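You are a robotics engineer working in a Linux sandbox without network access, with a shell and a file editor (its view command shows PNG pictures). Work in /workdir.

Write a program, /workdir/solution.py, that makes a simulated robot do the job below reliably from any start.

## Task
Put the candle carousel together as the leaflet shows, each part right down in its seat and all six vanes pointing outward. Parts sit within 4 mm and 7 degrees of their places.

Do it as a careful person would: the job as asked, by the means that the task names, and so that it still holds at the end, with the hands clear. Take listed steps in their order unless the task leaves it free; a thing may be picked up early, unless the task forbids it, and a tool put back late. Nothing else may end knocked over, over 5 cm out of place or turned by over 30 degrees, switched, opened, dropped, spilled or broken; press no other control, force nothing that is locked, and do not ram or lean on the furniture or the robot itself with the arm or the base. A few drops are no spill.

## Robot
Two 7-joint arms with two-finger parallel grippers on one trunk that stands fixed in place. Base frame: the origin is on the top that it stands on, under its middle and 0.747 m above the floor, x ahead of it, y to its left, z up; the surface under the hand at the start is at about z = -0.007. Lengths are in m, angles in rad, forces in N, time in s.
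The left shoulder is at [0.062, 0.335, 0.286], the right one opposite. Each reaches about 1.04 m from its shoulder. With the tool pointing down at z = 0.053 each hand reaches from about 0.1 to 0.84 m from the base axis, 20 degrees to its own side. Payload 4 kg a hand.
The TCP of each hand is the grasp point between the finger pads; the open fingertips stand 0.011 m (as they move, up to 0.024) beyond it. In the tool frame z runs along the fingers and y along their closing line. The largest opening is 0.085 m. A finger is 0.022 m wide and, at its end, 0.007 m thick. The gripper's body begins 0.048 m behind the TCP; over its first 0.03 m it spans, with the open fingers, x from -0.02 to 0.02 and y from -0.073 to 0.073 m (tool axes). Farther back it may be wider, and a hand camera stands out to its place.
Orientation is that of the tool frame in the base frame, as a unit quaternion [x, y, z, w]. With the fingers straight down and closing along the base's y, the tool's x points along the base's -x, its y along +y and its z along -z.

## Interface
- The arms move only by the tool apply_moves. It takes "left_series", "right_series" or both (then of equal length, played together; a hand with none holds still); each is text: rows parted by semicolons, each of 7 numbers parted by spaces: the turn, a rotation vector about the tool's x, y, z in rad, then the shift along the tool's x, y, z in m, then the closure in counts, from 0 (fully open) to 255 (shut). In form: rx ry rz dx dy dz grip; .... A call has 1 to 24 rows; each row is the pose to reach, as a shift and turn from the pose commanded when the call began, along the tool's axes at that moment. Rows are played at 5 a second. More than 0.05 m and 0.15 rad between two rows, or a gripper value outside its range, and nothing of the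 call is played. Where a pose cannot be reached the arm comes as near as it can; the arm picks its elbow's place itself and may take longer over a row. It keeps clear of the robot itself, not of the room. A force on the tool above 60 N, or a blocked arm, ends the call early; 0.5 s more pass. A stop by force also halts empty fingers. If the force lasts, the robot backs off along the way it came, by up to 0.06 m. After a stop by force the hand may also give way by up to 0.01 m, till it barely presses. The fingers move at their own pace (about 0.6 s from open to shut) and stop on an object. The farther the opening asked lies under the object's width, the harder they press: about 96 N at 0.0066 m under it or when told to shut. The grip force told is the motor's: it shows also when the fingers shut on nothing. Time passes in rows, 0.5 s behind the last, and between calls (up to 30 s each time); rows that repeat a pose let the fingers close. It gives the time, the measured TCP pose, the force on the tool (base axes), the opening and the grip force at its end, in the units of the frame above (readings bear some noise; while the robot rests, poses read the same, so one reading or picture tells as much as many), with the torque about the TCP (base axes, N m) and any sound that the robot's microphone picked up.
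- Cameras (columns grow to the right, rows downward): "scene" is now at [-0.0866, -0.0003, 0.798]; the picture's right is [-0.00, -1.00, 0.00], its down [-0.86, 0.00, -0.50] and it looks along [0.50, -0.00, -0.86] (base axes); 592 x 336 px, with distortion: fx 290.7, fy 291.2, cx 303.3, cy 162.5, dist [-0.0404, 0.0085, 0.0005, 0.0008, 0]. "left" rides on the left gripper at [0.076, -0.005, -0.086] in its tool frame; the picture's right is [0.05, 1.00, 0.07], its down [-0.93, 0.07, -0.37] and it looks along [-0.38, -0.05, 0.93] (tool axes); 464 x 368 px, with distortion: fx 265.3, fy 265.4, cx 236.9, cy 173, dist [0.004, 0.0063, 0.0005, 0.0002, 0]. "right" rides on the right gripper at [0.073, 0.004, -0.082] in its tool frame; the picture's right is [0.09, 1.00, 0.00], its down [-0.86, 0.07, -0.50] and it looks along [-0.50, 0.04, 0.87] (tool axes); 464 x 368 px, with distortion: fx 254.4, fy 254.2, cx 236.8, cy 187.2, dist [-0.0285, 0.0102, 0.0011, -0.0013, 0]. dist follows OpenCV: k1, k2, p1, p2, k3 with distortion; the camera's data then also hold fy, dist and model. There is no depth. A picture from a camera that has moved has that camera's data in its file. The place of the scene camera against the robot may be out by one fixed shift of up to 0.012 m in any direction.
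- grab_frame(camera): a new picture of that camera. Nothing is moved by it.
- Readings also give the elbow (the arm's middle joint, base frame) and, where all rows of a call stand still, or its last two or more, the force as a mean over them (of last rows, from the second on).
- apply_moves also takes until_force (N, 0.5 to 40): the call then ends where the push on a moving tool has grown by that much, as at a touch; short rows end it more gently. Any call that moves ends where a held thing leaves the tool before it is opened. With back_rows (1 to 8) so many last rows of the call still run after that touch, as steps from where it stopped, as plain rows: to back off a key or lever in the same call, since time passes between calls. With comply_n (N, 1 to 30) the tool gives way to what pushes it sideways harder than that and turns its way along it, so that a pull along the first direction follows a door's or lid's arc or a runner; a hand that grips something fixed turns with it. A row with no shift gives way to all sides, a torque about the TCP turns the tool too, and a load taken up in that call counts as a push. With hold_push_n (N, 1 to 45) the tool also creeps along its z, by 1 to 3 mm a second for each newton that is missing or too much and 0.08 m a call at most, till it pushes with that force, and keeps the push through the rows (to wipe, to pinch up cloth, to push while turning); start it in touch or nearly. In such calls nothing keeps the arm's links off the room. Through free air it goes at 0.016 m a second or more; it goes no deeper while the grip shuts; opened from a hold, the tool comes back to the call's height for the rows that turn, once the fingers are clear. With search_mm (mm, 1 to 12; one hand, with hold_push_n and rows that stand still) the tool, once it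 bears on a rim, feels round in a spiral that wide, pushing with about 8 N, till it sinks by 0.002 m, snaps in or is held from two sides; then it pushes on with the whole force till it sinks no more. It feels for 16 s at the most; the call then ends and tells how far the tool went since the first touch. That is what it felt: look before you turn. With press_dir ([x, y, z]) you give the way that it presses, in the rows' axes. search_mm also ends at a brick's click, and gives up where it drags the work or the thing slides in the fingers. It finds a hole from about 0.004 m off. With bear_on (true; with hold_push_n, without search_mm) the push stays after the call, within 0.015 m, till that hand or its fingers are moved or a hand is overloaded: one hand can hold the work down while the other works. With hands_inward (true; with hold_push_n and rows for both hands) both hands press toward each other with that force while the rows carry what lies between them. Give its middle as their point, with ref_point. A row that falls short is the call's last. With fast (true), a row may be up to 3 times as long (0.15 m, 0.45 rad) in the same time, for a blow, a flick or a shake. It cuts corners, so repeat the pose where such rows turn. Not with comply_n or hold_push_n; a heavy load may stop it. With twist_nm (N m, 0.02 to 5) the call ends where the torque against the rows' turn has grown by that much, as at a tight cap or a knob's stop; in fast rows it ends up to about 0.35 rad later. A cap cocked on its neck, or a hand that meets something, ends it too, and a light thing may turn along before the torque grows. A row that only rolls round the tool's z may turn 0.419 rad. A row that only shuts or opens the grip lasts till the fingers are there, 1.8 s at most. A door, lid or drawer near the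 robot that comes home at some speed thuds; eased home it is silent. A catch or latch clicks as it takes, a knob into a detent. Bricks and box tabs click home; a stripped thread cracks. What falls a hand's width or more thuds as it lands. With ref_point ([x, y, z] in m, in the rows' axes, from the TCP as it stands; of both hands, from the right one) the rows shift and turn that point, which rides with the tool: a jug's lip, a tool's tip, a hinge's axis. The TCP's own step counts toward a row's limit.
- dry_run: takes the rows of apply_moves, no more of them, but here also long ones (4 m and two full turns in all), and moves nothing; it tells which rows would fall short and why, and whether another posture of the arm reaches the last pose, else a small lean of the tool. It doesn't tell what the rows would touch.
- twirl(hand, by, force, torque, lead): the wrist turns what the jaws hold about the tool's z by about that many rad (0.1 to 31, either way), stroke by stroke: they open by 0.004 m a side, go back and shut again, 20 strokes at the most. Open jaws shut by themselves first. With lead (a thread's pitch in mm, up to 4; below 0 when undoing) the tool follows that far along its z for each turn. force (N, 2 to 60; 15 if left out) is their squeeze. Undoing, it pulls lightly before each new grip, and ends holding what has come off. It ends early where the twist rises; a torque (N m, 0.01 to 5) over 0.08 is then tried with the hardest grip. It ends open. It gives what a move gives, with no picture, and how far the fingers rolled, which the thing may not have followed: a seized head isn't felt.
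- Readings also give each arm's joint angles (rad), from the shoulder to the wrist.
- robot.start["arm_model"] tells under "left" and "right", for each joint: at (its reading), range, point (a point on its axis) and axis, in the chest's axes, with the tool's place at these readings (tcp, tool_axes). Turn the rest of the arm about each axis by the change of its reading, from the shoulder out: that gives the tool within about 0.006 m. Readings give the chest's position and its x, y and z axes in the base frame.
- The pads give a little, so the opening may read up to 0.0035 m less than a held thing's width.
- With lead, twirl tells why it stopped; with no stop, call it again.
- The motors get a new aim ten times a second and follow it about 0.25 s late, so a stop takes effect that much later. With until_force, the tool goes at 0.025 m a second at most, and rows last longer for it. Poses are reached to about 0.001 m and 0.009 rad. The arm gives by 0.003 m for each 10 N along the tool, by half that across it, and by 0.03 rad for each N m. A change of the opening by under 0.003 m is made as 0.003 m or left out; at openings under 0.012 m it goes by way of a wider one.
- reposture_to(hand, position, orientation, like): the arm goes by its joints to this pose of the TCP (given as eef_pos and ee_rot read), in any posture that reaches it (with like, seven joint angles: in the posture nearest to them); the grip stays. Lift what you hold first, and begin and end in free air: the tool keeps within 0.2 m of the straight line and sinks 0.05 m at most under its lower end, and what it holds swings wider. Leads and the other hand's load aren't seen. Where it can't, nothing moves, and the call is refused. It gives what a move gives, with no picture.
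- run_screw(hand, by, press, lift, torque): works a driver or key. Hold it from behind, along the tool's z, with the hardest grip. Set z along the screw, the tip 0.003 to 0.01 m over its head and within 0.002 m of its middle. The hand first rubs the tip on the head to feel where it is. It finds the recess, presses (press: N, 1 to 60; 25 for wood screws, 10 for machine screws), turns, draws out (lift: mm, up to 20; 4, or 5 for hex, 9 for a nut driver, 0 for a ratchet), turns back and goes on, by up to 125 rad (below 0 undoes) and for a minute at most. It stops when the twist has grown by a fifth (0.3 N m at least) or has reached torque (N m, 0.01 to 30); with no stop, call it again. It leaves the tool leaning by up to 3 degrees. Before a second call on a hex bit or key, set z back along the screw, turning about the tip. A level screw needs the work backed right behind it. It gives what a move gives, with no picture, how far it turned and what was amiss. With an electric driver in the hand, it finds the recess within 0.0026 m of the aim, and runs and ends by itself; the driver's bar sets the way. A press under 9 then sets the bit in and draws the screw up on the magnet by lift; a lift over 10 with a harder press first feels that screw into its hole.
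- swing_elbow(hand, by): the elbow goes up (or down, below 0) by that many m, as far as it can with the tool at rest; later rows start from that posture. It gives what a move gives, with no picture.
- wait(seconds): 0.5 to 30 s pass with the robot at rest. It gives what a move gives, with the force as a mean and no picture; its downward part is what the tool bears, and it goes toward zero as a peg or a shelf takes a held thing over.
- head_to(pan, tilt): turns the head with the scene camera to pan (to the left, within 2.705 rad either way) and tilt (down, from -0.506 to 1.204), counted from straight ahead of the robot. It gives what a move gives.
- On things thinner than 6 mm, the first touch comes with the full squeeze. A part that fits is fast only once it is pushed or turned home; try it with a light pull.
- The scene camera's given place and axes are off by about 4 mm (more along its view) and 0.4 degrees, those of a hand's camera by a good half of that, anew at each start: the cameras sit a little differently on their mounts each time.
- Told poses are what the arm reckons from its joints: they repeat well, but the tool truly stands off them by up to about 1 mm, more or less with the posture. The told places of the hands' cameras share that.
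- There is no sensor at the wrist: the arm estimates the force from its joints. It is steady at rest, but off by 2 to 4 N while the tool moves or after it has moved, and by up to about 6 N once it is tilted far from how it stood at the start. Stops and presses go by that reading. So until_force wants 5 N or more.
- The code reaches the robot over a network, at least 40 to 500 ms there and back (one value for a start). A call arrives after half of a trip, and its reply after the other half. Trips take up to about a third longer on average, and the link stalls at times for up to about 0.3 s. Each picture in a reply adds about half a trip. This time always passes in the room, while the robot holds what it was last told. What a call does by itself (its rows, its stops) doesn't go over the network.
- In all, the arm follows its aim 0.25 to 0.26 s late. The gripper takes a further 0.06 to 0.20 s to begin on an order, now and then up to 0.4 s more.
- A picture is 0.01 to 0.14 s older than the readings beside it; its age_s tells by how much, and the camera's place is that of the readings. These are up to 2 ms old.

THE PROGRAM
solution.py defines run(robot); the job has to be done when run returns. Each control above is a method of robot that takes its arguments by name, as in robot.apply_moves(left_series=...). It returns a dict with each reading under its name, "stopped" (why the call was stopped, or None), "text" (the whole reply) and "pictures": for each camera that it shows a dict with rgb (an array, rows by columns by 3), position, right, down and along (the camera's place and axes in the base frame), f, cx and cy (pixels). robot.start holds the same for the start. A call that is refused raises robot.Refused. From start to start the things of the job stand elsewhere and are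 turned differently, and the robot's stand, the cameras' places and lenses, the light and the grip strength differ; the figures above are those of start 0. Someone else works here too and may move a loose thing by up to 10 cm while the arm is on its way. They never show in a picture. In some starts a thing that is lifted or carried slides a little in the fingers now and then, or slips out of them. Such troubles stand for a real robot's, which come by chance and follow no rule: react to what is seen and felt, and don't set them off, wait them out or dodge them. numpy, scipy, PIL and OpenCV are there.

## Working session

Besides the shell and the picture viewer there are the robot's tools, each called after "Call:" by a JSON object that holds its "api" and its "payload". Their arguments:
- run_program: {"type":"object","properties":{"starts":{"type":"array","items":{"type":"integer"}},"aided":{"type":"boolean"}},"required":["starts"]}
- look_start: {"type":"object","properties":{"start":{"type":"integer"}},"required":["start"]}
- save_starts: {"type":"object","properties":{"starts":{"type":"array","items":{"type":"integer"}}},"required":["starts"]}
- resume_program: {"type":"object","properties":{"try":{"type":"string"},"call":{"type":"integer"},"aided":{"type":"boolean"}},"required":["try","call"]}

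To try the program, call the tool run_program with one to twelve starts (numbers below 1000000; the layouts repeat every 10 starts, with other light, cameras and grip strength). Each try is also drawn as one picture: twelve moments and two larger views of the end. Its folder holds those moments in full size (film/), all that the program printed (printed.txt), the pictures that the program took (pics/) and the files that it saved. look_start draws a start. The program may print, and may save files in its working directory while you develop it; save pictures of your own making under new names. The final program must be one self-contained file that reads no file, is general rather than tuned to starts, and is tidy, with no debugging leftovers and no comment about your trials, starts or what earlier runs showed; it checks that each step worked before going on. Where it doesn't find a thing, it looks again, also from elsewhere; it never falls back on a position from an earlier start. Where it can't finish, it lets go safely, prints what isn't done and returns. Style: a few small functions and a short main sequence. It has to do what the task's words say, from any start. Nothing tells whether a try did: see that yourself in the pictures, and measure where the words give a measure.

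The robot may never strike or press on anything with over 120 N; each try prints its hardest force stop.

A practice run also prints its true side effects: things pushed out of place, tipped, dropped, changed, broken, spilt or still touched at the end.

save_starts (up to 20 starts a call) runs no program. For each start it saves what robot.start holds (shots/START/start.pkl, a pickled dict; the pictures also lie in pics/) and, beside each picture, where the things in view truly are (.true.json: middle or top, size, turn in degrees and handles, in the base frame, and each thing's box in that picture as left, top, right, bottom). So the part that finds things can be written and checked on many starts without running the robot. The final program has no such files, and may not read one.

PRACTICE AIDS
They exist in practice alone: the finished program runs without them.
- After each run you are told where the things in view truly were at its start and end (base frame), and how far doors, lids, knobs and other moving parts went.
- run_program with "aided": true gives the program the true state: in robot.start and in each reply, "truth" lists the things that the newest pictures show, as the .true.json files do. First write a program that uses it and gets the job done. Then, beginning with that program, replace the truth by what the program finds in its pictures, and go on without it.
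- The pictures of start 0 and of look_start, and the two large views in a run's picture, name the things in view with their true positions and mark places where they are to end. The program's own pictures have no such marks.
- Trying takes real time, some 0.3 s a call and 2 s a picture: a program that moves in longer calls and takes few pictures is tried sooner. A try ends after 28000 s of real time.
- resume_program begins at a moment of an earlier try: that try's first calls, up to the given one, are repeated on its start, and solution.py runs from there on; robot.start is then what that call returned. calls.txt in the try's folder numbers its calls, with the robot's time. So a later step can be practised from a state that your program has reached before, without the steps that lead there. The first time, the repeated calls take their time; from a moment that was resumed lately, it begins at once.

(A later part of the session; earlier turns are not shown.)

View /workdir/v/scenes0.png

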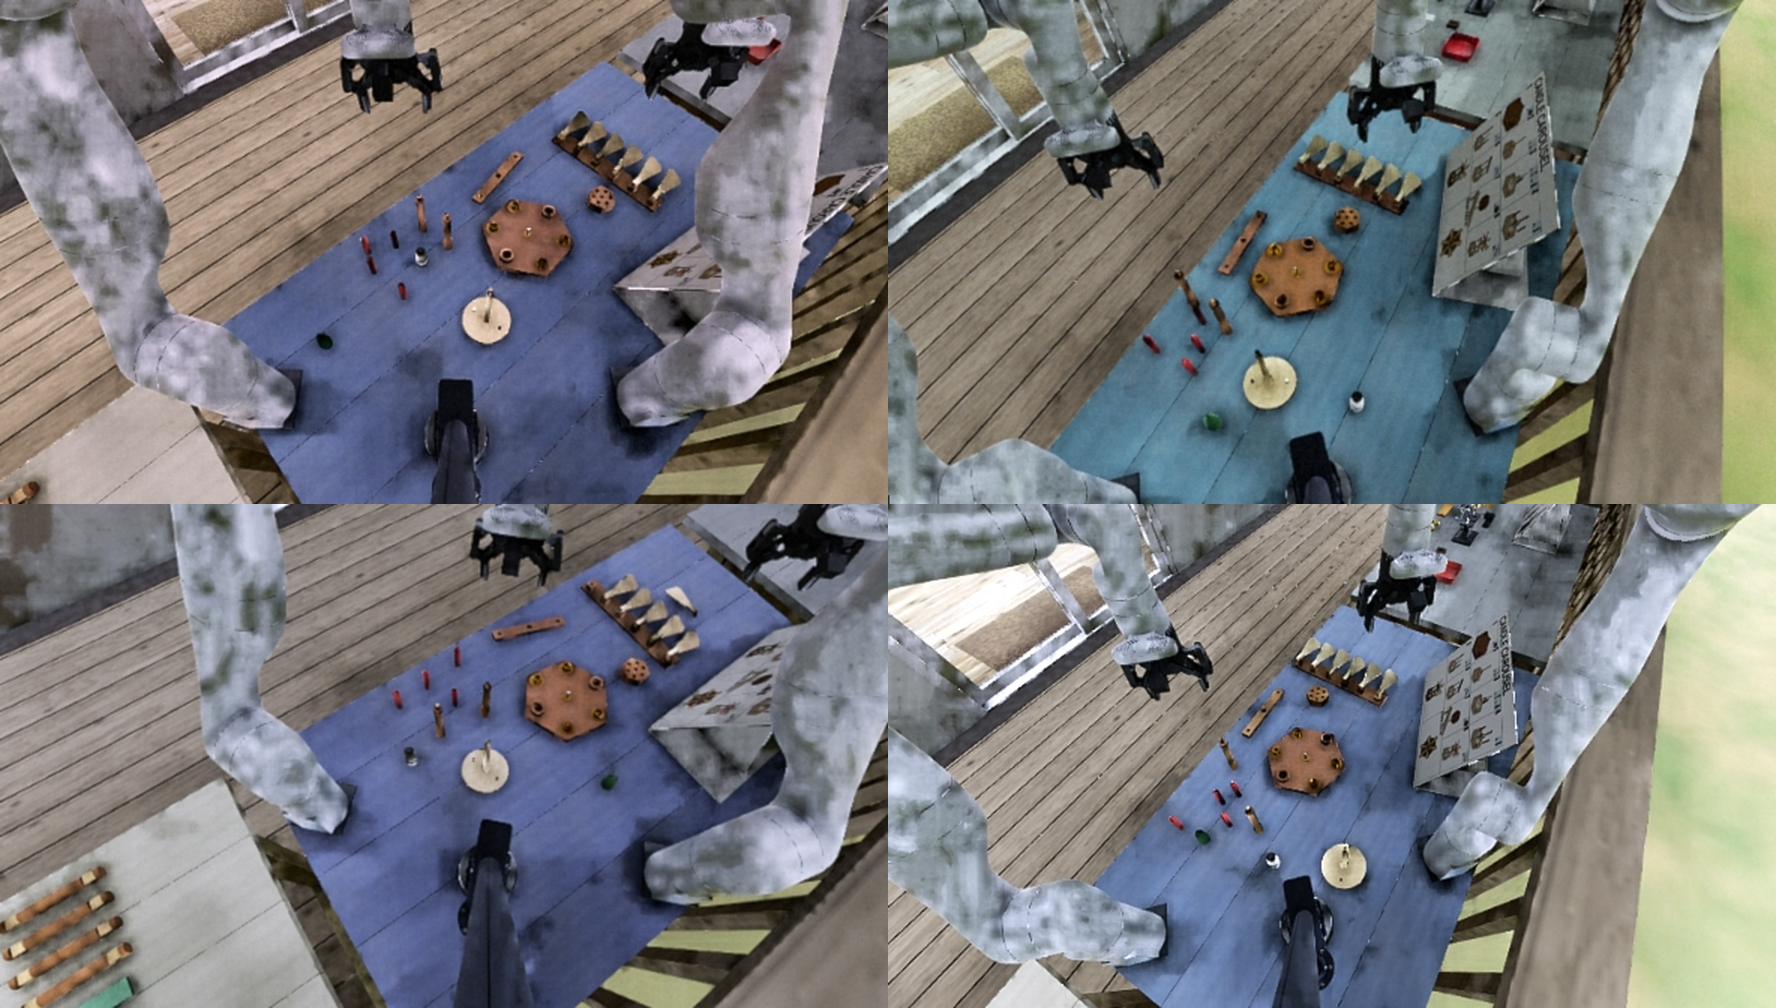

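View /workdir/v/scenes1.png

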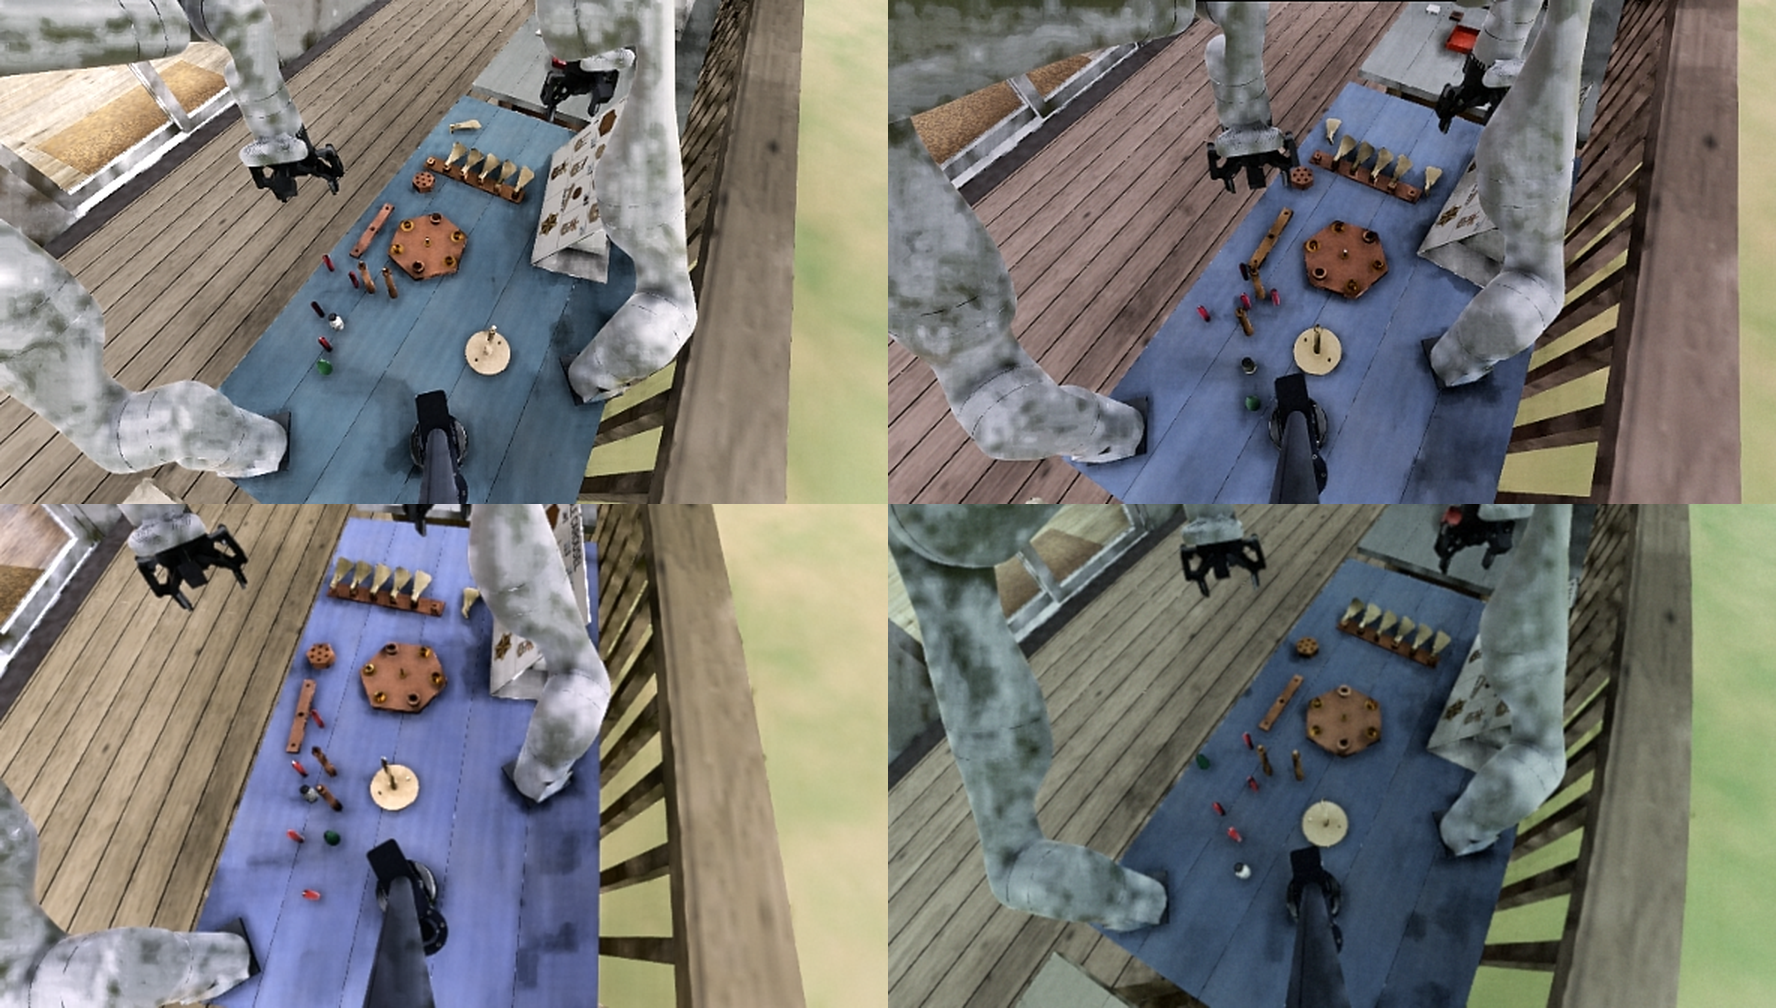

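View /workdir/v/scenes2.png

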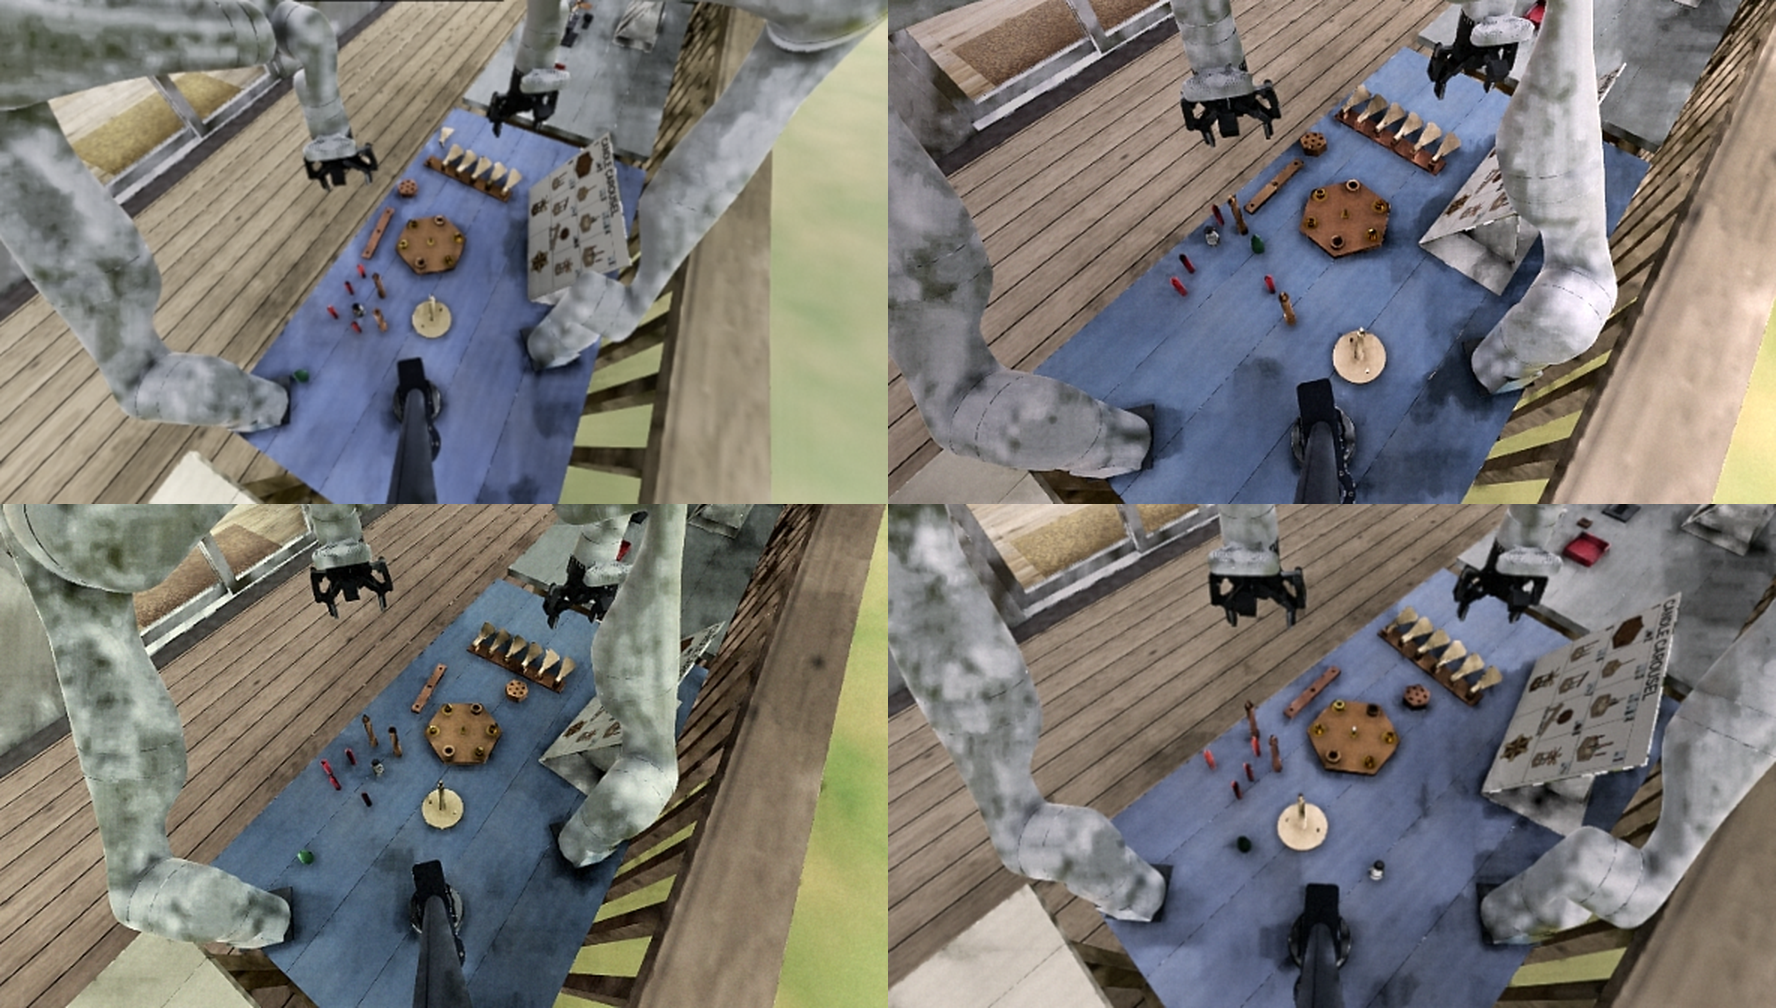

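View /workdir/v/s0.png

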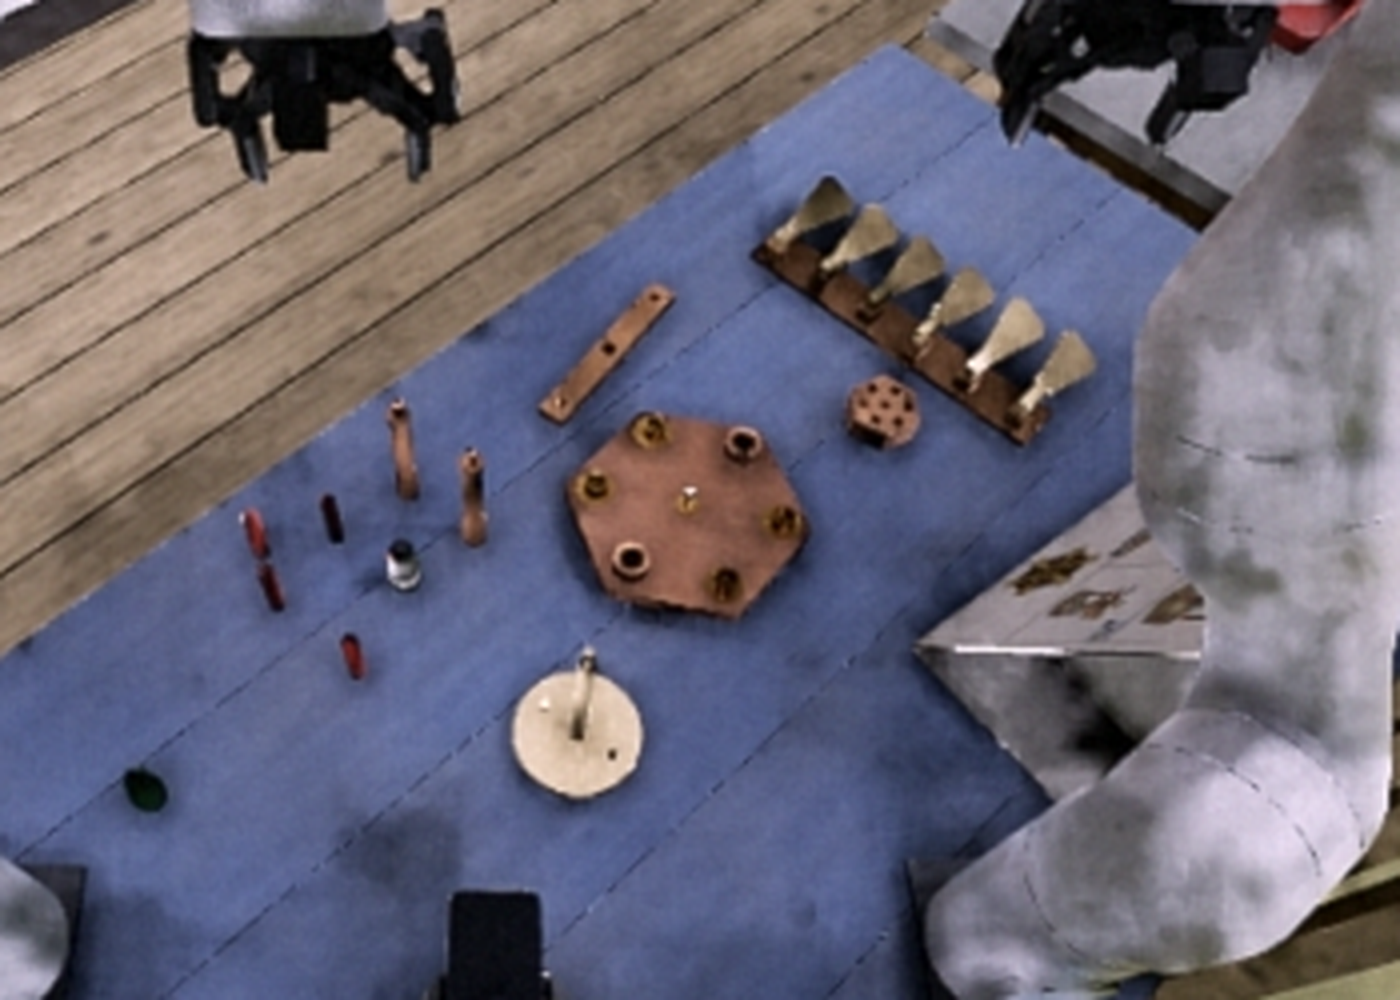

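```bash
cd /workdir && python3 -c "
import json,glob,pickle
for s in range(20):
    seen={}
    for f in glob.glob(f'shots/{s}/pics/*.true.json'):
        for t in json.load(open(f))['things']:
            seen[(t['name'],tuple(t.get('centre',t.get('top',[]))))]=t
    print('== start',s)
    for k,t in sorted(seen.items()):
        if s>=10 and t['name'] not in('vane','carousel base'): continue
        if s>=10 and t['name']=='vane' and t['tilt']<5: continue
        if s>=3 and t['name'] in ('small candle',): print('  c',t['centre'][:2],t['tilt'],end=''); continue
        print('  ',t['name'][:12],*t['centre'],'|',*t['size'],'|',t['yaw'],t['tilt'],*t['foot_top_z'],{a:b for a,b in t.items() if a not in ('name','centre','size','yaw','tilt','foot_top_z','box')} or '')
"
```

```text
== start 0
   carousel bas 0.391 -0.154 0.013 | 0.197 0.173 0.04 | 137.0 0 -0.007 0.032 
   cross beam 0.555 -0.102 -0.002 | 0.174 0.024 0.011 | 142.0 0 -0.007 0.004 
   small candle 0.259 0.102 0.025 | 0.013 0.013 0.065 | 96.0 0 -0.007 0.057 
   small candle 0.316 0.167 0.025 | 0.013 0.013 0.065 | 140.0 0 -0.007 0.057 
   small candle 0.361 0.183 0.025 | 0.013 0.013 0.065 | 116.0 0 -0.007 0.057 
   small candle 0.375 0.125 0.025 | 0.013 0.013 0.065 | 95.0 0 -0.007 0.057 
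   toy fir 0.165 0.245 0.021 | 0.026 0.026 0.057 | 160.0 0 -0.007 0.05 
   toy snowman 0.337 0.068 0.02 | 0.024 0.024 0.054 | -177.0 0 -0.007 0.047 
   turned post 0.374 0.015 0.055 | 0.018 0.018 0.124 | 115.0 0 -0.007 0.116 
   turned post 0.417 0.069 0.055 | 0.018 0.018 0.124 | 99.0 0 -0.007 0.116 
   turntable 0.209 -0.06 0.066 | 0.092 0.092 0.146 | 142.0 0 -0.007 0.139 
   vane 0.586 -0.401 0.013 | 0.101 0.04 0.03 | -46.0 3 -0.004 0.031 
   vane 0.623 -0.366 0.013 | 0.101 0.04 0.03 | -46.0 3 -0.004 0.031 
   vane 0.661 -0.33 0.013 | 0.101 0.04 0.03 | -46.0 3 -0.004 0.031 
   vane 0.698 -0.294 0.013 | 0.101 0.04 0.03 | -46.0 3 -0.004 0.031 
   vane hub 0.484 -0.326 0.005 | 0.054 0.062 0.024 | -156.0 0 -0.007 0.017 
== start 1
   carousel bas 0.416 -0.053 0.018 | 0.205 0.18 0.041 | 146.0 0 -0.002 0.039 
   cross beam 0.538 0.043 0.003 | 0.181 0.025 0.012 | 143.0 0 -0.002 0.009 
   small candle 0.262 0.178 0.031 | 0.013 0.013 0.067 | 129.0 0 -0.002 0.065 
   small candle 0.304 0.159 0.031 | 0.013 0.013 0.067 | 167.0 0 -0.002 0.065 
   small candle 0.327 0.244 0.031 | 0.013 0.013 0.067 | 141.0 0 -0.002 0.065 
   small candle 0.363 0.151 0.031 | 0.013 0.013 0.067 | 129.0 0 -0.002 0.065 
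   toy fir 0.159 0.152 0.027 | 0.027 0.027 0.06 | -58.0 0 -0.002 0.057 
   toy snowman 0.124 -0.099 0.026 | 0.025 0.025 0.057 | 76.0 0 -0.002 0.054 
   turned post 0.332 0.106 0.062 | 0.019 0.019 0.129 | 157.0 0 -0.002 0.126 
   turned post 0.41 0.163 0.062 | 0.019 0.019 0.129 | 121.0 0 -0.002 0.126 
   turntable 0.205 0.044 0.073 | 0.096 0.096 0.152 | 164.0 0 -0.002 0.149 
   vane 0.651 -0.282 0.019 | 0.105 0.041 0.032 | -46.0 3 0.001 0.037 
   vane 0.69 -0.245 0.019 | 0.105 0.041 0.032 | -46.0 3 0.001 0.037 
   vane 0.729 -0.208 0.019 | 0.105 0.041 0.032 | -46.0 3 0.001 0.037 
   vane 0.768 -0.17 0.019 | 0.105 0.041 0.032 | -46.0 3 0.001 0.037 
   vane hub 0.528 -0.196 0.01 | 0.056 0.064 0.025 | -47.0 0 -0.002 0.023 
== start 2
   carousel bas 0.389 -0.102 0.014 | 0.197 0.173 0.04 | 127.0 0 -0.006 0.034 
   cross beam 0.565 0.002 0.0 | 0.174 0.024 0.011 | 117.0 0 -0.006 0.005 
   small candle 0.306 0.245 0.027 | 0.013 0.013 0.065 | 159.0 0 -0.006 0.059 
   small candle 0.334 0.13 0.027 | 0.013 0.013 0.065 | 165.0 0 -0.006 0.059 
   small candle 0.365 0.198 0.027 | 0.013 0.013 0.065 | 107.0 0 -0.006 0.059 
   small candle 0.436 0.146 0.027 | 0.013 0.013 0.065 | 166.0 0 -0.006 0.059 
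   toy fir 0.217 -0.204 0.023 | 0.026 0.026 0.057 | 32.0 0 -0.006 0.052 
   toy snowman 0.191 0.189 0.022 | 0.024 0.024 0.054 | 158.0 0 -0.006 0.049 
   turned post 0.26 0.144 0.056 | 0.018 0.018 0.124 | 163.0 0 -0.006 0.118 
   turned post 0.325 0.063 0.056 | 0.018 0.018 0.124 | 142.0 0 -0.006 0.118 
   turntable 0.198 0.04 0.067 | 0.092 0.092 0.146 | 150.0 0 -0.006 0.14 
   vane 0.644 -0.274 0.015 | 0.101 0.04 0.03 | -44.0 3 -0.003 0.033 
   vane 0.68 -0.237 0.015 | 0.101 0.04 0.03 | -44.0 3 -0.003 0.033 
   vane 0.716 -0.2 0.015 | 0.101 0.04 0.03 | -44.0 3 -0.003 0.033 
   vane 0.727 -0.36 0.001 | 0.101 0.04 0.03 | 31.0 27 -0.031 0.032 
   vane hub 0.488 -0.244 0.006 | 0.054 0.062 0.024 | 172.0 0 -0.006 0.018 
== start 3
   carousel bas 0.383 -0.082 0.019 | 0.211 0.185 0.043 | -58.0 0 -0.002 0.04 
   cross beam 0.573 0.0 0.004 | 0.186 0.026 0.012 | 138.0 0 -0.002 0.01 
  c [0.258, 0.131] 0  c [0.279, 0.244] 0  c [0.32, 0.142] 0  c [0.33, 0.101] 0   toy fir 0.237 0.193 0.028 | 0.028 0.028 0.061 | 108.0 0 -0.002 0.059 
   toy snowman 0.143 0.045 0.027 | 0.026 0.026 0.058 | -69.0 0 -0.002 0.056 
   turned post 0.228 0.066 0.064 | 0.02 0.02 0.133 | 142.0 0 -0.002 0.13 
   turned post 0.414 0.103 0.064 | 0.02 0.02 0.133 | 171.0 0 -0.002 0.13 
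   turntable 0.096 -0.105 0.076 | 0.099 0.099 0.156 | 62.0 0 -0.002 0.154 
   vane 0.649 -0.288 0.02 | 0.108 0.042 0.033 | -46.0 3 0.001 0.039 
   vane 0.689 -0.249 0.02 | 0.108 0.042 0.033 | -46.0 3 0.001 0.039 
   vane 0.729 -0.211 0.02 | 0.108 0.042 0.033 | -46.0 3 0.001 0.039 
   vane 0.769 -0.173 0.02 | 0.108 0.042 0.033 | -46.0 3 0.001 0.039 
   vane hub 0.584 -0.161 0.011 | 0.057 0.066 0.026 | -142.0 0 -0.002 0.024 
== start 4
   carousel bas 0.449 -0.05 0.013 | 0.204 0.179 0.041 | 154.0 0 -0.008 0.033 
   cross beam 0.527 0.083 -0.002 | 0.18 0.025 0.011 | -36.0 0 -0.008 0.004 
  c [0.23, 0.202] 0  c [0.314, 0.217] 0  c [0.373, 0.134] 0  c [0.431, 0.192] 0   toy fir 0.187 0.209 0.022 | 0.027 0.027 0.059 | -134.0 0 -0.008 0.051 
   toy snowman 0.281 0.182 0.02 | 0.025 0.025 0.057 | -28.0 0 -0.008 0.049 
   turned post 0.332 0.051 0.056 | 0.019 0.019 0.128 | 113.0 0 -0.008 0.12 
   turned post 0.356 0.101 0.056 | 0.019 0.019 0.128 | 126.0 0 -0.008 0.12 
   turntable 0.155 -0.133 0.068 | 0.096 0.096 0.151 | -155.0 0 -0.008 0.143 
   vane 0.667 -0.258 0.014 | 0.104 0.041 0.032 | -39.0 3 -0.005 0.032 
   vane 0.701 -0.217 0.014 | 0.104 0.041 0.032 | -39.0 3 -0.005 0.032 
   vane 0.735 -0.175 0.014 | 0.104 0.041 0.032 | -39.0 3 -0.005 0.032 
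   vane 0.877 -0.237 -0.001 | 0.104 0.041 0.032 | -77.0 27 -0.034 0.031 
   vane hub 0.661 -0.071 0.004 | 0.056 0.064 0.025 | -1.0 0 -0.008 0.017 
== start 5
   carousel bas 0.34 -0.17 0.013 | 0.209 0.183 0.042 | 118.0 0 -0.008 0.034 
   cross beam 0.432 -0.01 -0.002 | 0.184 0.025 0.012 | -37.0 0 -0.008 0.004 
  c [0.254, 0.155] 0  c [0.263, 0.004] 0  c [0.265, 0.066] 0  c [0.337, 0.062] 0   toy fir 0.059 0.078 0.022 | 0.027 0.027 0.061 | 149.0 0 -0.008 0.053 
   toy snowman 0.129 0.077 0.021 | 0.025 0.025 0.058 | 95.0 0 -0.008 0.05 
   turned post 0.207 0.071 0.058 | 0.02 0.02 0.131 | 160.0 0 -0.008 0.123 
   turned post 0.288 0.035 0.058 | 0.02 0.02 0.131 | 159.0 0 -0.008 0.123 
   turntable 0.137 -0.064 0.069 | 0.098 0.098 0.155 | -52.0 0 -0.008 0.147 
   vane 0.593 -0.329 0.014 | 0.107 0.042 0.032 | -40.0 3 -0.005 0.033 
   vane 0.628 -0.286 0.014 | 0.107 0.042 0.032 | -40.0 3 -0.005 0.033 
   vane 0.663 -0.244 0.014 | 0.107 0.042 0.032 | -40.0 3 -0.005 0.033 
   vane 0.764 -0.236 -0.001 | 0.107 0.042 0.032 | -22.0 27 -0.035 0.032 
   vane hub 0.598 -0.117 0.005 | 0.057 0.066 0.025 | -99.0 0 -0.008 0.017 
== start 6
   carousel bas 0.414 -0.212 0.011 | 0.203 0.178 0.041 | -9.0 0 -0.009 0.031 
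   cross beam 0.443 0.025 -0.004 | 0.178 0.025 0.011 | -34.0 0 -0.009 0.002 
  c [0.079, 0.149] 0  c [0.189, 0.132] 0  c [0.311, 0.073] 0  c [0.399, -0.003] 0   toy fir 0.158 0.077 0.02 | 0.027 0.027 0.059 | 135.0 0 -0.009 0.049 
   toy snowman 0.259 0.079 0.019 | 0.025 0.025 0.056 | 9.0 0 -0.009 0.047 
   turned post 0.212 0.043 0.054 | 0.019 0.019 0.127 | 168.0 0 -0.009 0.118 
   turned post 0.285 0.022 0.054 | 0.019 0.019 0.127 | 121.0 0 -0.009 0.118 
   turntable 0.191 -0.073 0.065 | 0.095 0.095 0.15 | -1.0 0 -0.009 0.14 
   vane 0.661 -0.332 0.012 | 0.103 0.041 0.031 | -45.0 3 -0.006 0.03 
   vane 0.698 -0.294 0.012 | 0.103 0.041 0.031 | -45.0 3 -0.006 0.03 
   vane 0.736 -0.257 0.012 | 0.103 0.041 0.031 | -45.0 3 -0.006 0.03 
   vane 0.773 -0.219 0.012 | 0.103 0.041 0.031 | -45.0 3 -0.006 0.03 
   vane hub 0.563 -0.074 0.003 | 0.055 0.064 0.025 | -149.0 0 -0.009 0.015 
== start 7
   carousel bas 0.38 -0.15 0.014 | 0.202 0.177 0.041 | 166.0 0 -0.006 0.035 
   cross beam 0.467 -0.012 0.0 | 0.178 0.025 0.011 | 140.0 0 -0.006 0.005 
  c [0.149, 0.133] 0  c [0.211, 0.159] 0  c [0.251, 0.082] 0  c [0.359, 0.079] 0   toy fir 0.337 0.19 0.023 | 0.026 0.026 0.059 | -82.0 0 -0.006 0.053 
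   toy snowman 0.079 0.129 0.022 | 0.025 0.025 0.056 | -108.0 0 -0.006 0.05 
   turned post 0.259 -0.019 0.057 | 0.019 0.019 0.127 | 139.0 0 -0.006 0.121 
   turned post 0.286 0.048 0.057 | 0.019 0.019 0.127 | 155.0 0 -0.006 0.121 
   turntable 0.14 -0.052 0.069 | 0.094 0.094 0.149 | 156.0 0 -0.006 0.143 
   vane 0.616 -0.374 0.015 | 0.103 0.04 0.031 | -42.0 3 -0.003 0.033 
   vane 0.652 -0.335 0.015 | 0.103 0.04 0.031 | -42.0 3 -0.003 0.033 
   vane 0.687 -0.296 0.015 | 0.103 0.04 0.031 | -42.0 3 -0.003 0.033 
   vane 0.723 -0.257 0.015 | 0.103 0.04 0.031 | -42.0 3 -0.003 0.033 
   vane hub 0.624 -0.107 0.006 | 0.055 0.063 0.025 | 154.0 0 -0.006 0.019 
== start 8
   carousel bas 0.403 -0.11 0.011 | 0.208 0.183 0.042 | 148.0 0 -0.01 0.032 
   cross beam 0.475 0.034 -0.004 | 0.183 0.025 0.012 | 150.0 0 -0.01 0.002 
  c [0.191, 0.116] 0  c [0.24, 0.17] 0  c [0.298, 0.126] 0  c [0.341, 0.09] 0   toy fir 0.107 0.252 0.021 | 0.027 0.027 0.06 | 100.0 0 -0.01 0.051 
   toy snowman 0.238 0.11 0.019 | 0.025 0.025 0.058 | -120.0 0 -0.01 0.048 
   turned post 0.187 0.054 0.056 | 0.02 0.02 0.131 | 153.0 0 -0.01 0.121 
   turned post 0.275 0.047 0.056 | 0.02 0.02 0.131 | 177.0 0 -0.01 0.121 
   turntable 0.185 -0.07 0.068 | 0.098 0.098 0.154 | 32.0 0 -0.01 0.145 
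   vane 0.646 -0.323 0.012 | 0.106 0.042 0.032 | -43.0 3 -0.006 0.031 
   vane 0.684 -0.283 0.012 | 0.106 0.042 0.032 | -43.0 3 -0.006 0.031 
   vane 0.721 -0.243 0.012 | 0.106 0.042 0.032 | -43.0 3 -0.006 0.031 
   vane 0.842 -0.247 -0.003 | 0.106 0.042 0.032 | -29.0 27 -0.036 0.03 
   vane hub 0.619 -0.076 0.003 | 0.057 0.065 0.025 | -16.0 0 -0.01 0.016 
== start 9
   carousel bas 0.429 -0.122 0.015 | 0.206 0.18 0.041 | 156.0 0 -0.006 0.035 
   cross beam 0.55 0.02 0.0 | 0.181 0.025 0.012 | 132.0 0 -0.006 0.005 
  c [0.29, 0.055] 0  c [0.319, 0.229] 0  c [0.367, 0.213] 0  c [0.473, 0.147] 0   toy fir 0.392 0.073 0.024 | 0.027 0.027 0.06 | 45.0 0 -0.006 0.054 
   toy snowman 0.427 0.164 0.022 | 0.025 0.025 0.057 | 35.0 0 -0.006 0.051 
   turned post 0.22 0.027 0.058 | 0.019 0.019 0.129 | 113.0 0 -0.006 0.123 
   turned post 0.441 0.1 0.058 | 0.019 0.019 0.129 | 134.0 0 -0.006 0.123 
   turntable 0.126 -0.087 0.07 | 0.096 0.096 0.152 | 105.0 0 -0.006 0.146 
   vane 0.645 -0.318 0.015 | 0.105 0.041 0.032 | -49.0 3 -0.003 0.034 
   vane 0.686 -0.283 0.016 | 0.105 0.041 0.032 | -49.0 3 -0.003 0.034 
   vane 0.727 -0.248 0.015 | 0.105 0.041 0.032 | -49.0 3 -0.003 0.034 
   vane 0.768 -0.213 0.016 | 0.105 0.041 0.032 | -49.0 3 -0.003 0.034 
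   vane hub 0.652 -0.087 0.006 | 0.056 0.065 0.025 | -142.0 0 -0.006 0.019 
== start 10
   carousel bas 0.391 -0.154 0.013 | 0.197 0.173 0.04 | 137.0 0 -0.007 0.032 
== start 11
   carousel bas 0.416 -0.053 0.018 | 0.205 0.18 0.041 | 146.0 0 -0.002 0.039 
== start 12
   carousel bas 0.389 -0.102 0.014 | 0.197 0.173 0.04 | 127.0 0 -0.006 0.034 
   vane 0.732 -0.361 0.001 | 0.101 0.04 0.03 | 39.0 27 -0.031 0.032 
== start 13
   carousel bas 0.383 -0.082 0.019 | 0.211 0.185 0.043 | -58.0 0 -0.002 0.04 
== start 14
   carousel bas 0.449 -0.05 0.013 | 0.204 0.179 0.041 | 154.0 0 -0.008 0.033 
   vane 0.864 -0.238 -0.001 | 0.104 0.041 0.032 | -72.0 27 -0.034 0.031 
== start 15
   carousel bas 0.34 -0.17 0.013 | 0.209 0.183 0.042 | 118.0 0 -0.008 0.034 
   vane 0.764 -0.229 -0.001 | 0.107 0.042 0.032 | -26.0 27 -0.035 0.032 
== start 16
   carousel bas 0.414 -0.212 0.011 | 0.203 0.178 0.041 | -9.0 0 -0.009 0.031 
== start 17
   carousel bas 0.38 -0.15 0.014 | 0.202 0.177 0.041 | 166.0 0 -0.006 0.035 
== start 18
   carousel bas 0.403 -0.11 0.011 | 0.208 0.183 0.042 | 148.0 0 -0.01 0.032 
   vane 0.844 -0.248 -0.003 | 0.106 0.042 0.032 | -31.0 27 -0.036 0.03 
== start 19
   carousel bas 0.429 -0.122 0.015 | 0.206 0.18 0.041 | 156.0 0 -0.006 0.035 
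```

Call:
{"api": "look_start", "payload": {"start": 5}}

```text
clock: 0.0
left_eef_pos: [0.3759, -0.0066, 0.2643]
left_ee_rot: [0.001, 1.0, 0.0, 0.0]
left_contact_force: [0.0, 0.0, 0.0]
left_ft_torque: [0.0, 0.0, 0.0]
left_finger_gap: 0.0852
left_grip_force: 0.0
left_joint angles: [0.853, 0.398, 0.059, 1.496, -0.024, 1.25, 2.351]
left_elbow: [0.172, 0.2101, 0.673]
right_eef_pos: [0.4604, -0.4358, 0.2454]
right_ee_rot: [0.0, 1.0, 0.0, -0.001]
right_contact_force: [0.0, 0.0, 0.0]
right_ft_torque: [0.0, 0.0, 0.0]
right_finger_gap: 0.0852
right_grip_force: 0.0
right_joint angles: [0.515, 0.476, 1.145, 1.716, -0.454, 1.25, -2.405]
right_elbow: [0.237, -0.24, 0.6568]
chest position: [-0.0, 0.0, 0.2859]
chest axes: [[1.0, -0.0003, 0.0], [0.0003, 1.0, 0.0], [0.0, 0.0, 1.0]]
head pan, tilt: [-0.204, 1.052]
pictures: runs/002_start5/pics/000_scene.png, runs/002_start5/pics/000_right.png, runs/002_start5/pics/000_left.png
```

```bash
cd /workdir && python3 -c "
from PIL import Image
im=Image.new('RGB',(464*3,368*2))
for i,s in enumerate([2,4,5,6,8,15]):
    im.paste(Image.open(f'shots/{s}/pics/000_right.png'),((i%3)*464,(i//3)*368))
im.save('v/a.png')
Image.open('runs/002_start5/pics/000_scene.png').resize((1184,672),Image.LANCZOS).save('v/b.png')
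"
```

```text
(no output)
```

View /workdir/v/a.png

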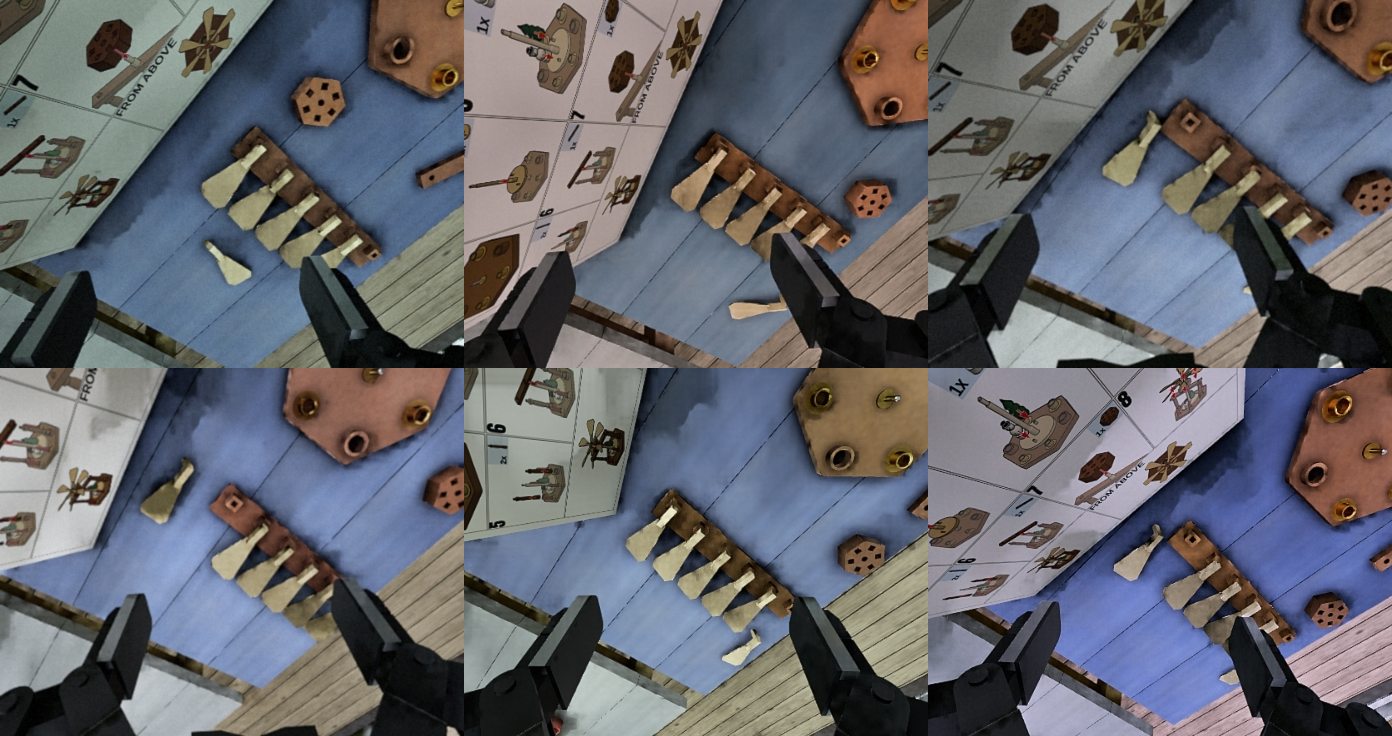

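View /workdir/v/b.png

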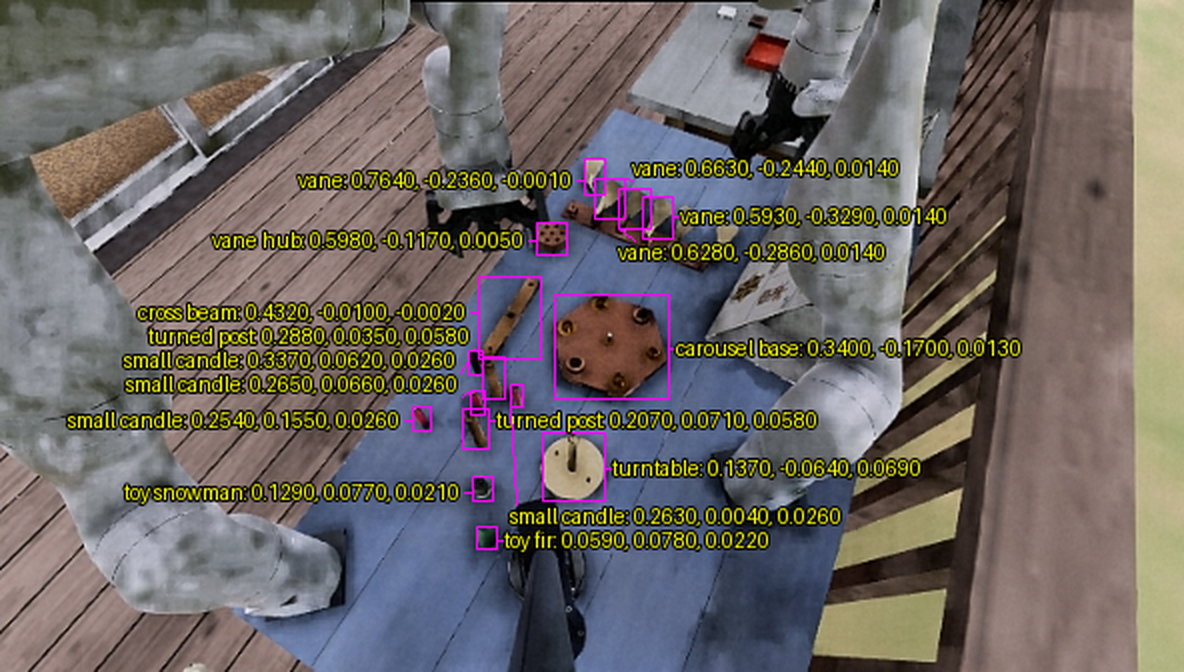

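```bash
cd /workdir && mkdir -p dev && cat > dev/lib0.py <<'EOF'
import numpy as np, cv2, pickle, time
from scipy.spatial.transform import Rotation as Rot, Slerp

def unit(v):
    v=np.asarray(v,float); return v/np.linalg.norm(v)
class Cam:
    def __init__(s,p):
        s.rgb=p['rgb']; s.p=np.array(p['position'],float)
        R=np.array([p['right'],p['down'],p['along']],float).T
        u,_,vt=np.linalg.svd(R); s.R=u@vt
        s.K=np.array([[p['f'],0,p['cx']],[0,p.get('fy',p['f']),p['cy']],[0,0,1.]])
        s.d=np.array(p.get('dist',[0]*5),float)
    def proj(s,P):
        q=(np.asarray(P,float).reshape(-1,3)-s.p)@s.R
        return cv2.projectPoints(q,np.zeros(3),np.zeros(3),s.K,s.d)[0].reshape(-1,2)
    def ray(s,uv):
        n=cv2.undistortPoints(np.asarray(uv,float).reshape(-1,1,2),s.K,s.d).reshape(-1,2)
        return np.c_[n,np.ones(len(n))]@s.R.T
    def on(s,uv,z):
        r=s.ray(uv); return s.p+r*((z-s.p[2])/r[:,2:3])
def down(yaw):
    return Rot.from_euler('z',yaw).as_matrix()@np.diag([-1.,1,-1])
class Arm:
    def __init__(s,robot,side):
        s.r=robot; s.side=side; s.grip=0; s.upd(robot.start)
        pic=robot.start['pictures'].get(side) or robot.grab_frame(camera=side)['pictures'][side]
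        c=Cam(pic); s.cp=s.R.T@(c.p-s.p); s.cR=s.R.T@c.R
    def upd(s,o):
        s.o=o; s.p=np.array(o[s.side+'_eef_pos']); s.R=Rot.from_quat(o[s.side+'_ee_rot']).as_matrix()
        s.F=np.array(o[s.side+'_contact_force']); s.gap=o[s.side+'_finger_gap']; return o
    def rows(s,p,R,step=0.045,turn=0.14):
        dp=s.R.T@(np.asarray(p)-s.p); rv=Rot.from_matrix(s.R.T@R).as_rotvec()
        n=max(1,int(np.ceil(max(np.linalg.norm(dp)/step,np.linalg.norm(rv)/turn))))
        return [np.r_[rv*k/n,dp*k/n] for k in range(1,n+1)]
    def text(s,rows): return ';'.join(' '.join('%.5f'%x for x in r)+' %d'%s.grip for r in rows)
    def go(s,p,R=None,step=0.045,hold=0,**kw):
        R=s.R if R is None else R
        while True:
            rows=s.rows(p,R,step); rows+=[rows[-1]]*hold
            o=s.upd(s.r.apply_moves(**{s.side+'_series':s.text(rows[:24])},**kw))
            if o['stopped'] or len(rows)<=24: break
        e=s.p-p
        print(s.side,'go err',np.round(e*1000,1),np.round(Rot.from_matrix(s.R@R.T).as_rotvec(),4),o['stopped'],'F',s.F,'t',o['clock'],o[s.side+'_joint angles'])
        return o
    def look(s,eye,at,up):
        z=unit(np.asarray(at)-eye); x=unit(np.cross(z,up)); y=np.cross(z,x)
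        R=np.c_[x,y,z]@s.cR.T
        return np.asarray(eye)-R@s.cp,R
    def snap(s,name):
        o=s.r.grab_frame(camera=s.side)
        pickle.dump(o,open(name+'.pkl','wb'))
        return o
EOF
python3 -c "
import sys; sys.path.insert(0,'dev')
from lib0 import *
s=pickle.load(open('shots/1/start.pkl','rb'))
c=Cam(s['pictures']['scene'])
print(c.on(np.array([[1433-888,296],[1447-888,152]])/1.5,-0.002))
for z in (.15,.2,.25,.3): print(c.on(np.array([[1560-888,228],[1543-888,72]])/1.5,z))
"

```

```text
[[ 0.30328519 -0.31958026 -0.002     ]
 [ 0.69693798 -0.52025771 -0.002     ]]
[[ 0.30079202 -0.54976875  0.15      ]
 [ 0.75798566 -0.7810197   0.15      ]]
[[ 0.2714375  -0.50941356  0.2       ]
 [ 0.69369886 -0.72299558  0.2       ]]
[[ 0.24208297 -0.46905836  0.25      ]
 [ 0.62941206 -0.66497146  0.25      ]]
[[ 0.21272845 -0.42870317  0.3       ]
 [ 0.56512526 -0.60694734  0.3       ]]
```

```bash
cd /workdir && cat dev/lib0.py > solution.py && cat >> solution.py <<'EOF'
def run(robot):
    A=Arm(robot,'right'); L=Arm(robot,'left')
    t=time.time()
    o=L.go([0.35,0.4,0.33],down(0)); print(o['text'],o.keys(),list(o['pictures']),time.time()-t)
    c=np.array([0.467,-0.49,0.128]); n=np.array([0.45*.85,0.89*.85,.53]); u=unit([0.394,-0.2,0]); w=np.cross(u,n); w*=np.sign(w[2])
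    p,R=A.look(c+n*0.33,c,w); A.go(p,R); A.snap('leaf')
    for i,(a,b) in enumerate([(.11,.06),(-.11,.06),(-.11,-.04),(.11,-.04)]):
        q=c+a*u+b*w
        p,R=A.look(q+n*0.17+w*0.02,q-w*.01,w); A.go(p,R); A.snap('leaf%d'%i)
    A.go([0.5,-0.25,0.25],down(-0.8))
    for nm,xy,z,yaw in [('rack',(0.60,-0.27),0.09,-0.8),('rack2',(0.62,-0.33),0.07,0.7),('hub',(0.54,-0.196),0.06,0),('base',(0.45,-0.053),0.13,0),('beam',(0.56,0.043),0.10,0.9)]:
        A.go([*xy,z],down(yaw)); o=A.snap(nm)
    print(o['text'],o.keys(),o['truth'])
    A.go([0.5,-0.1,0.25],down(0))
EOF
```

```text
(no output)
```

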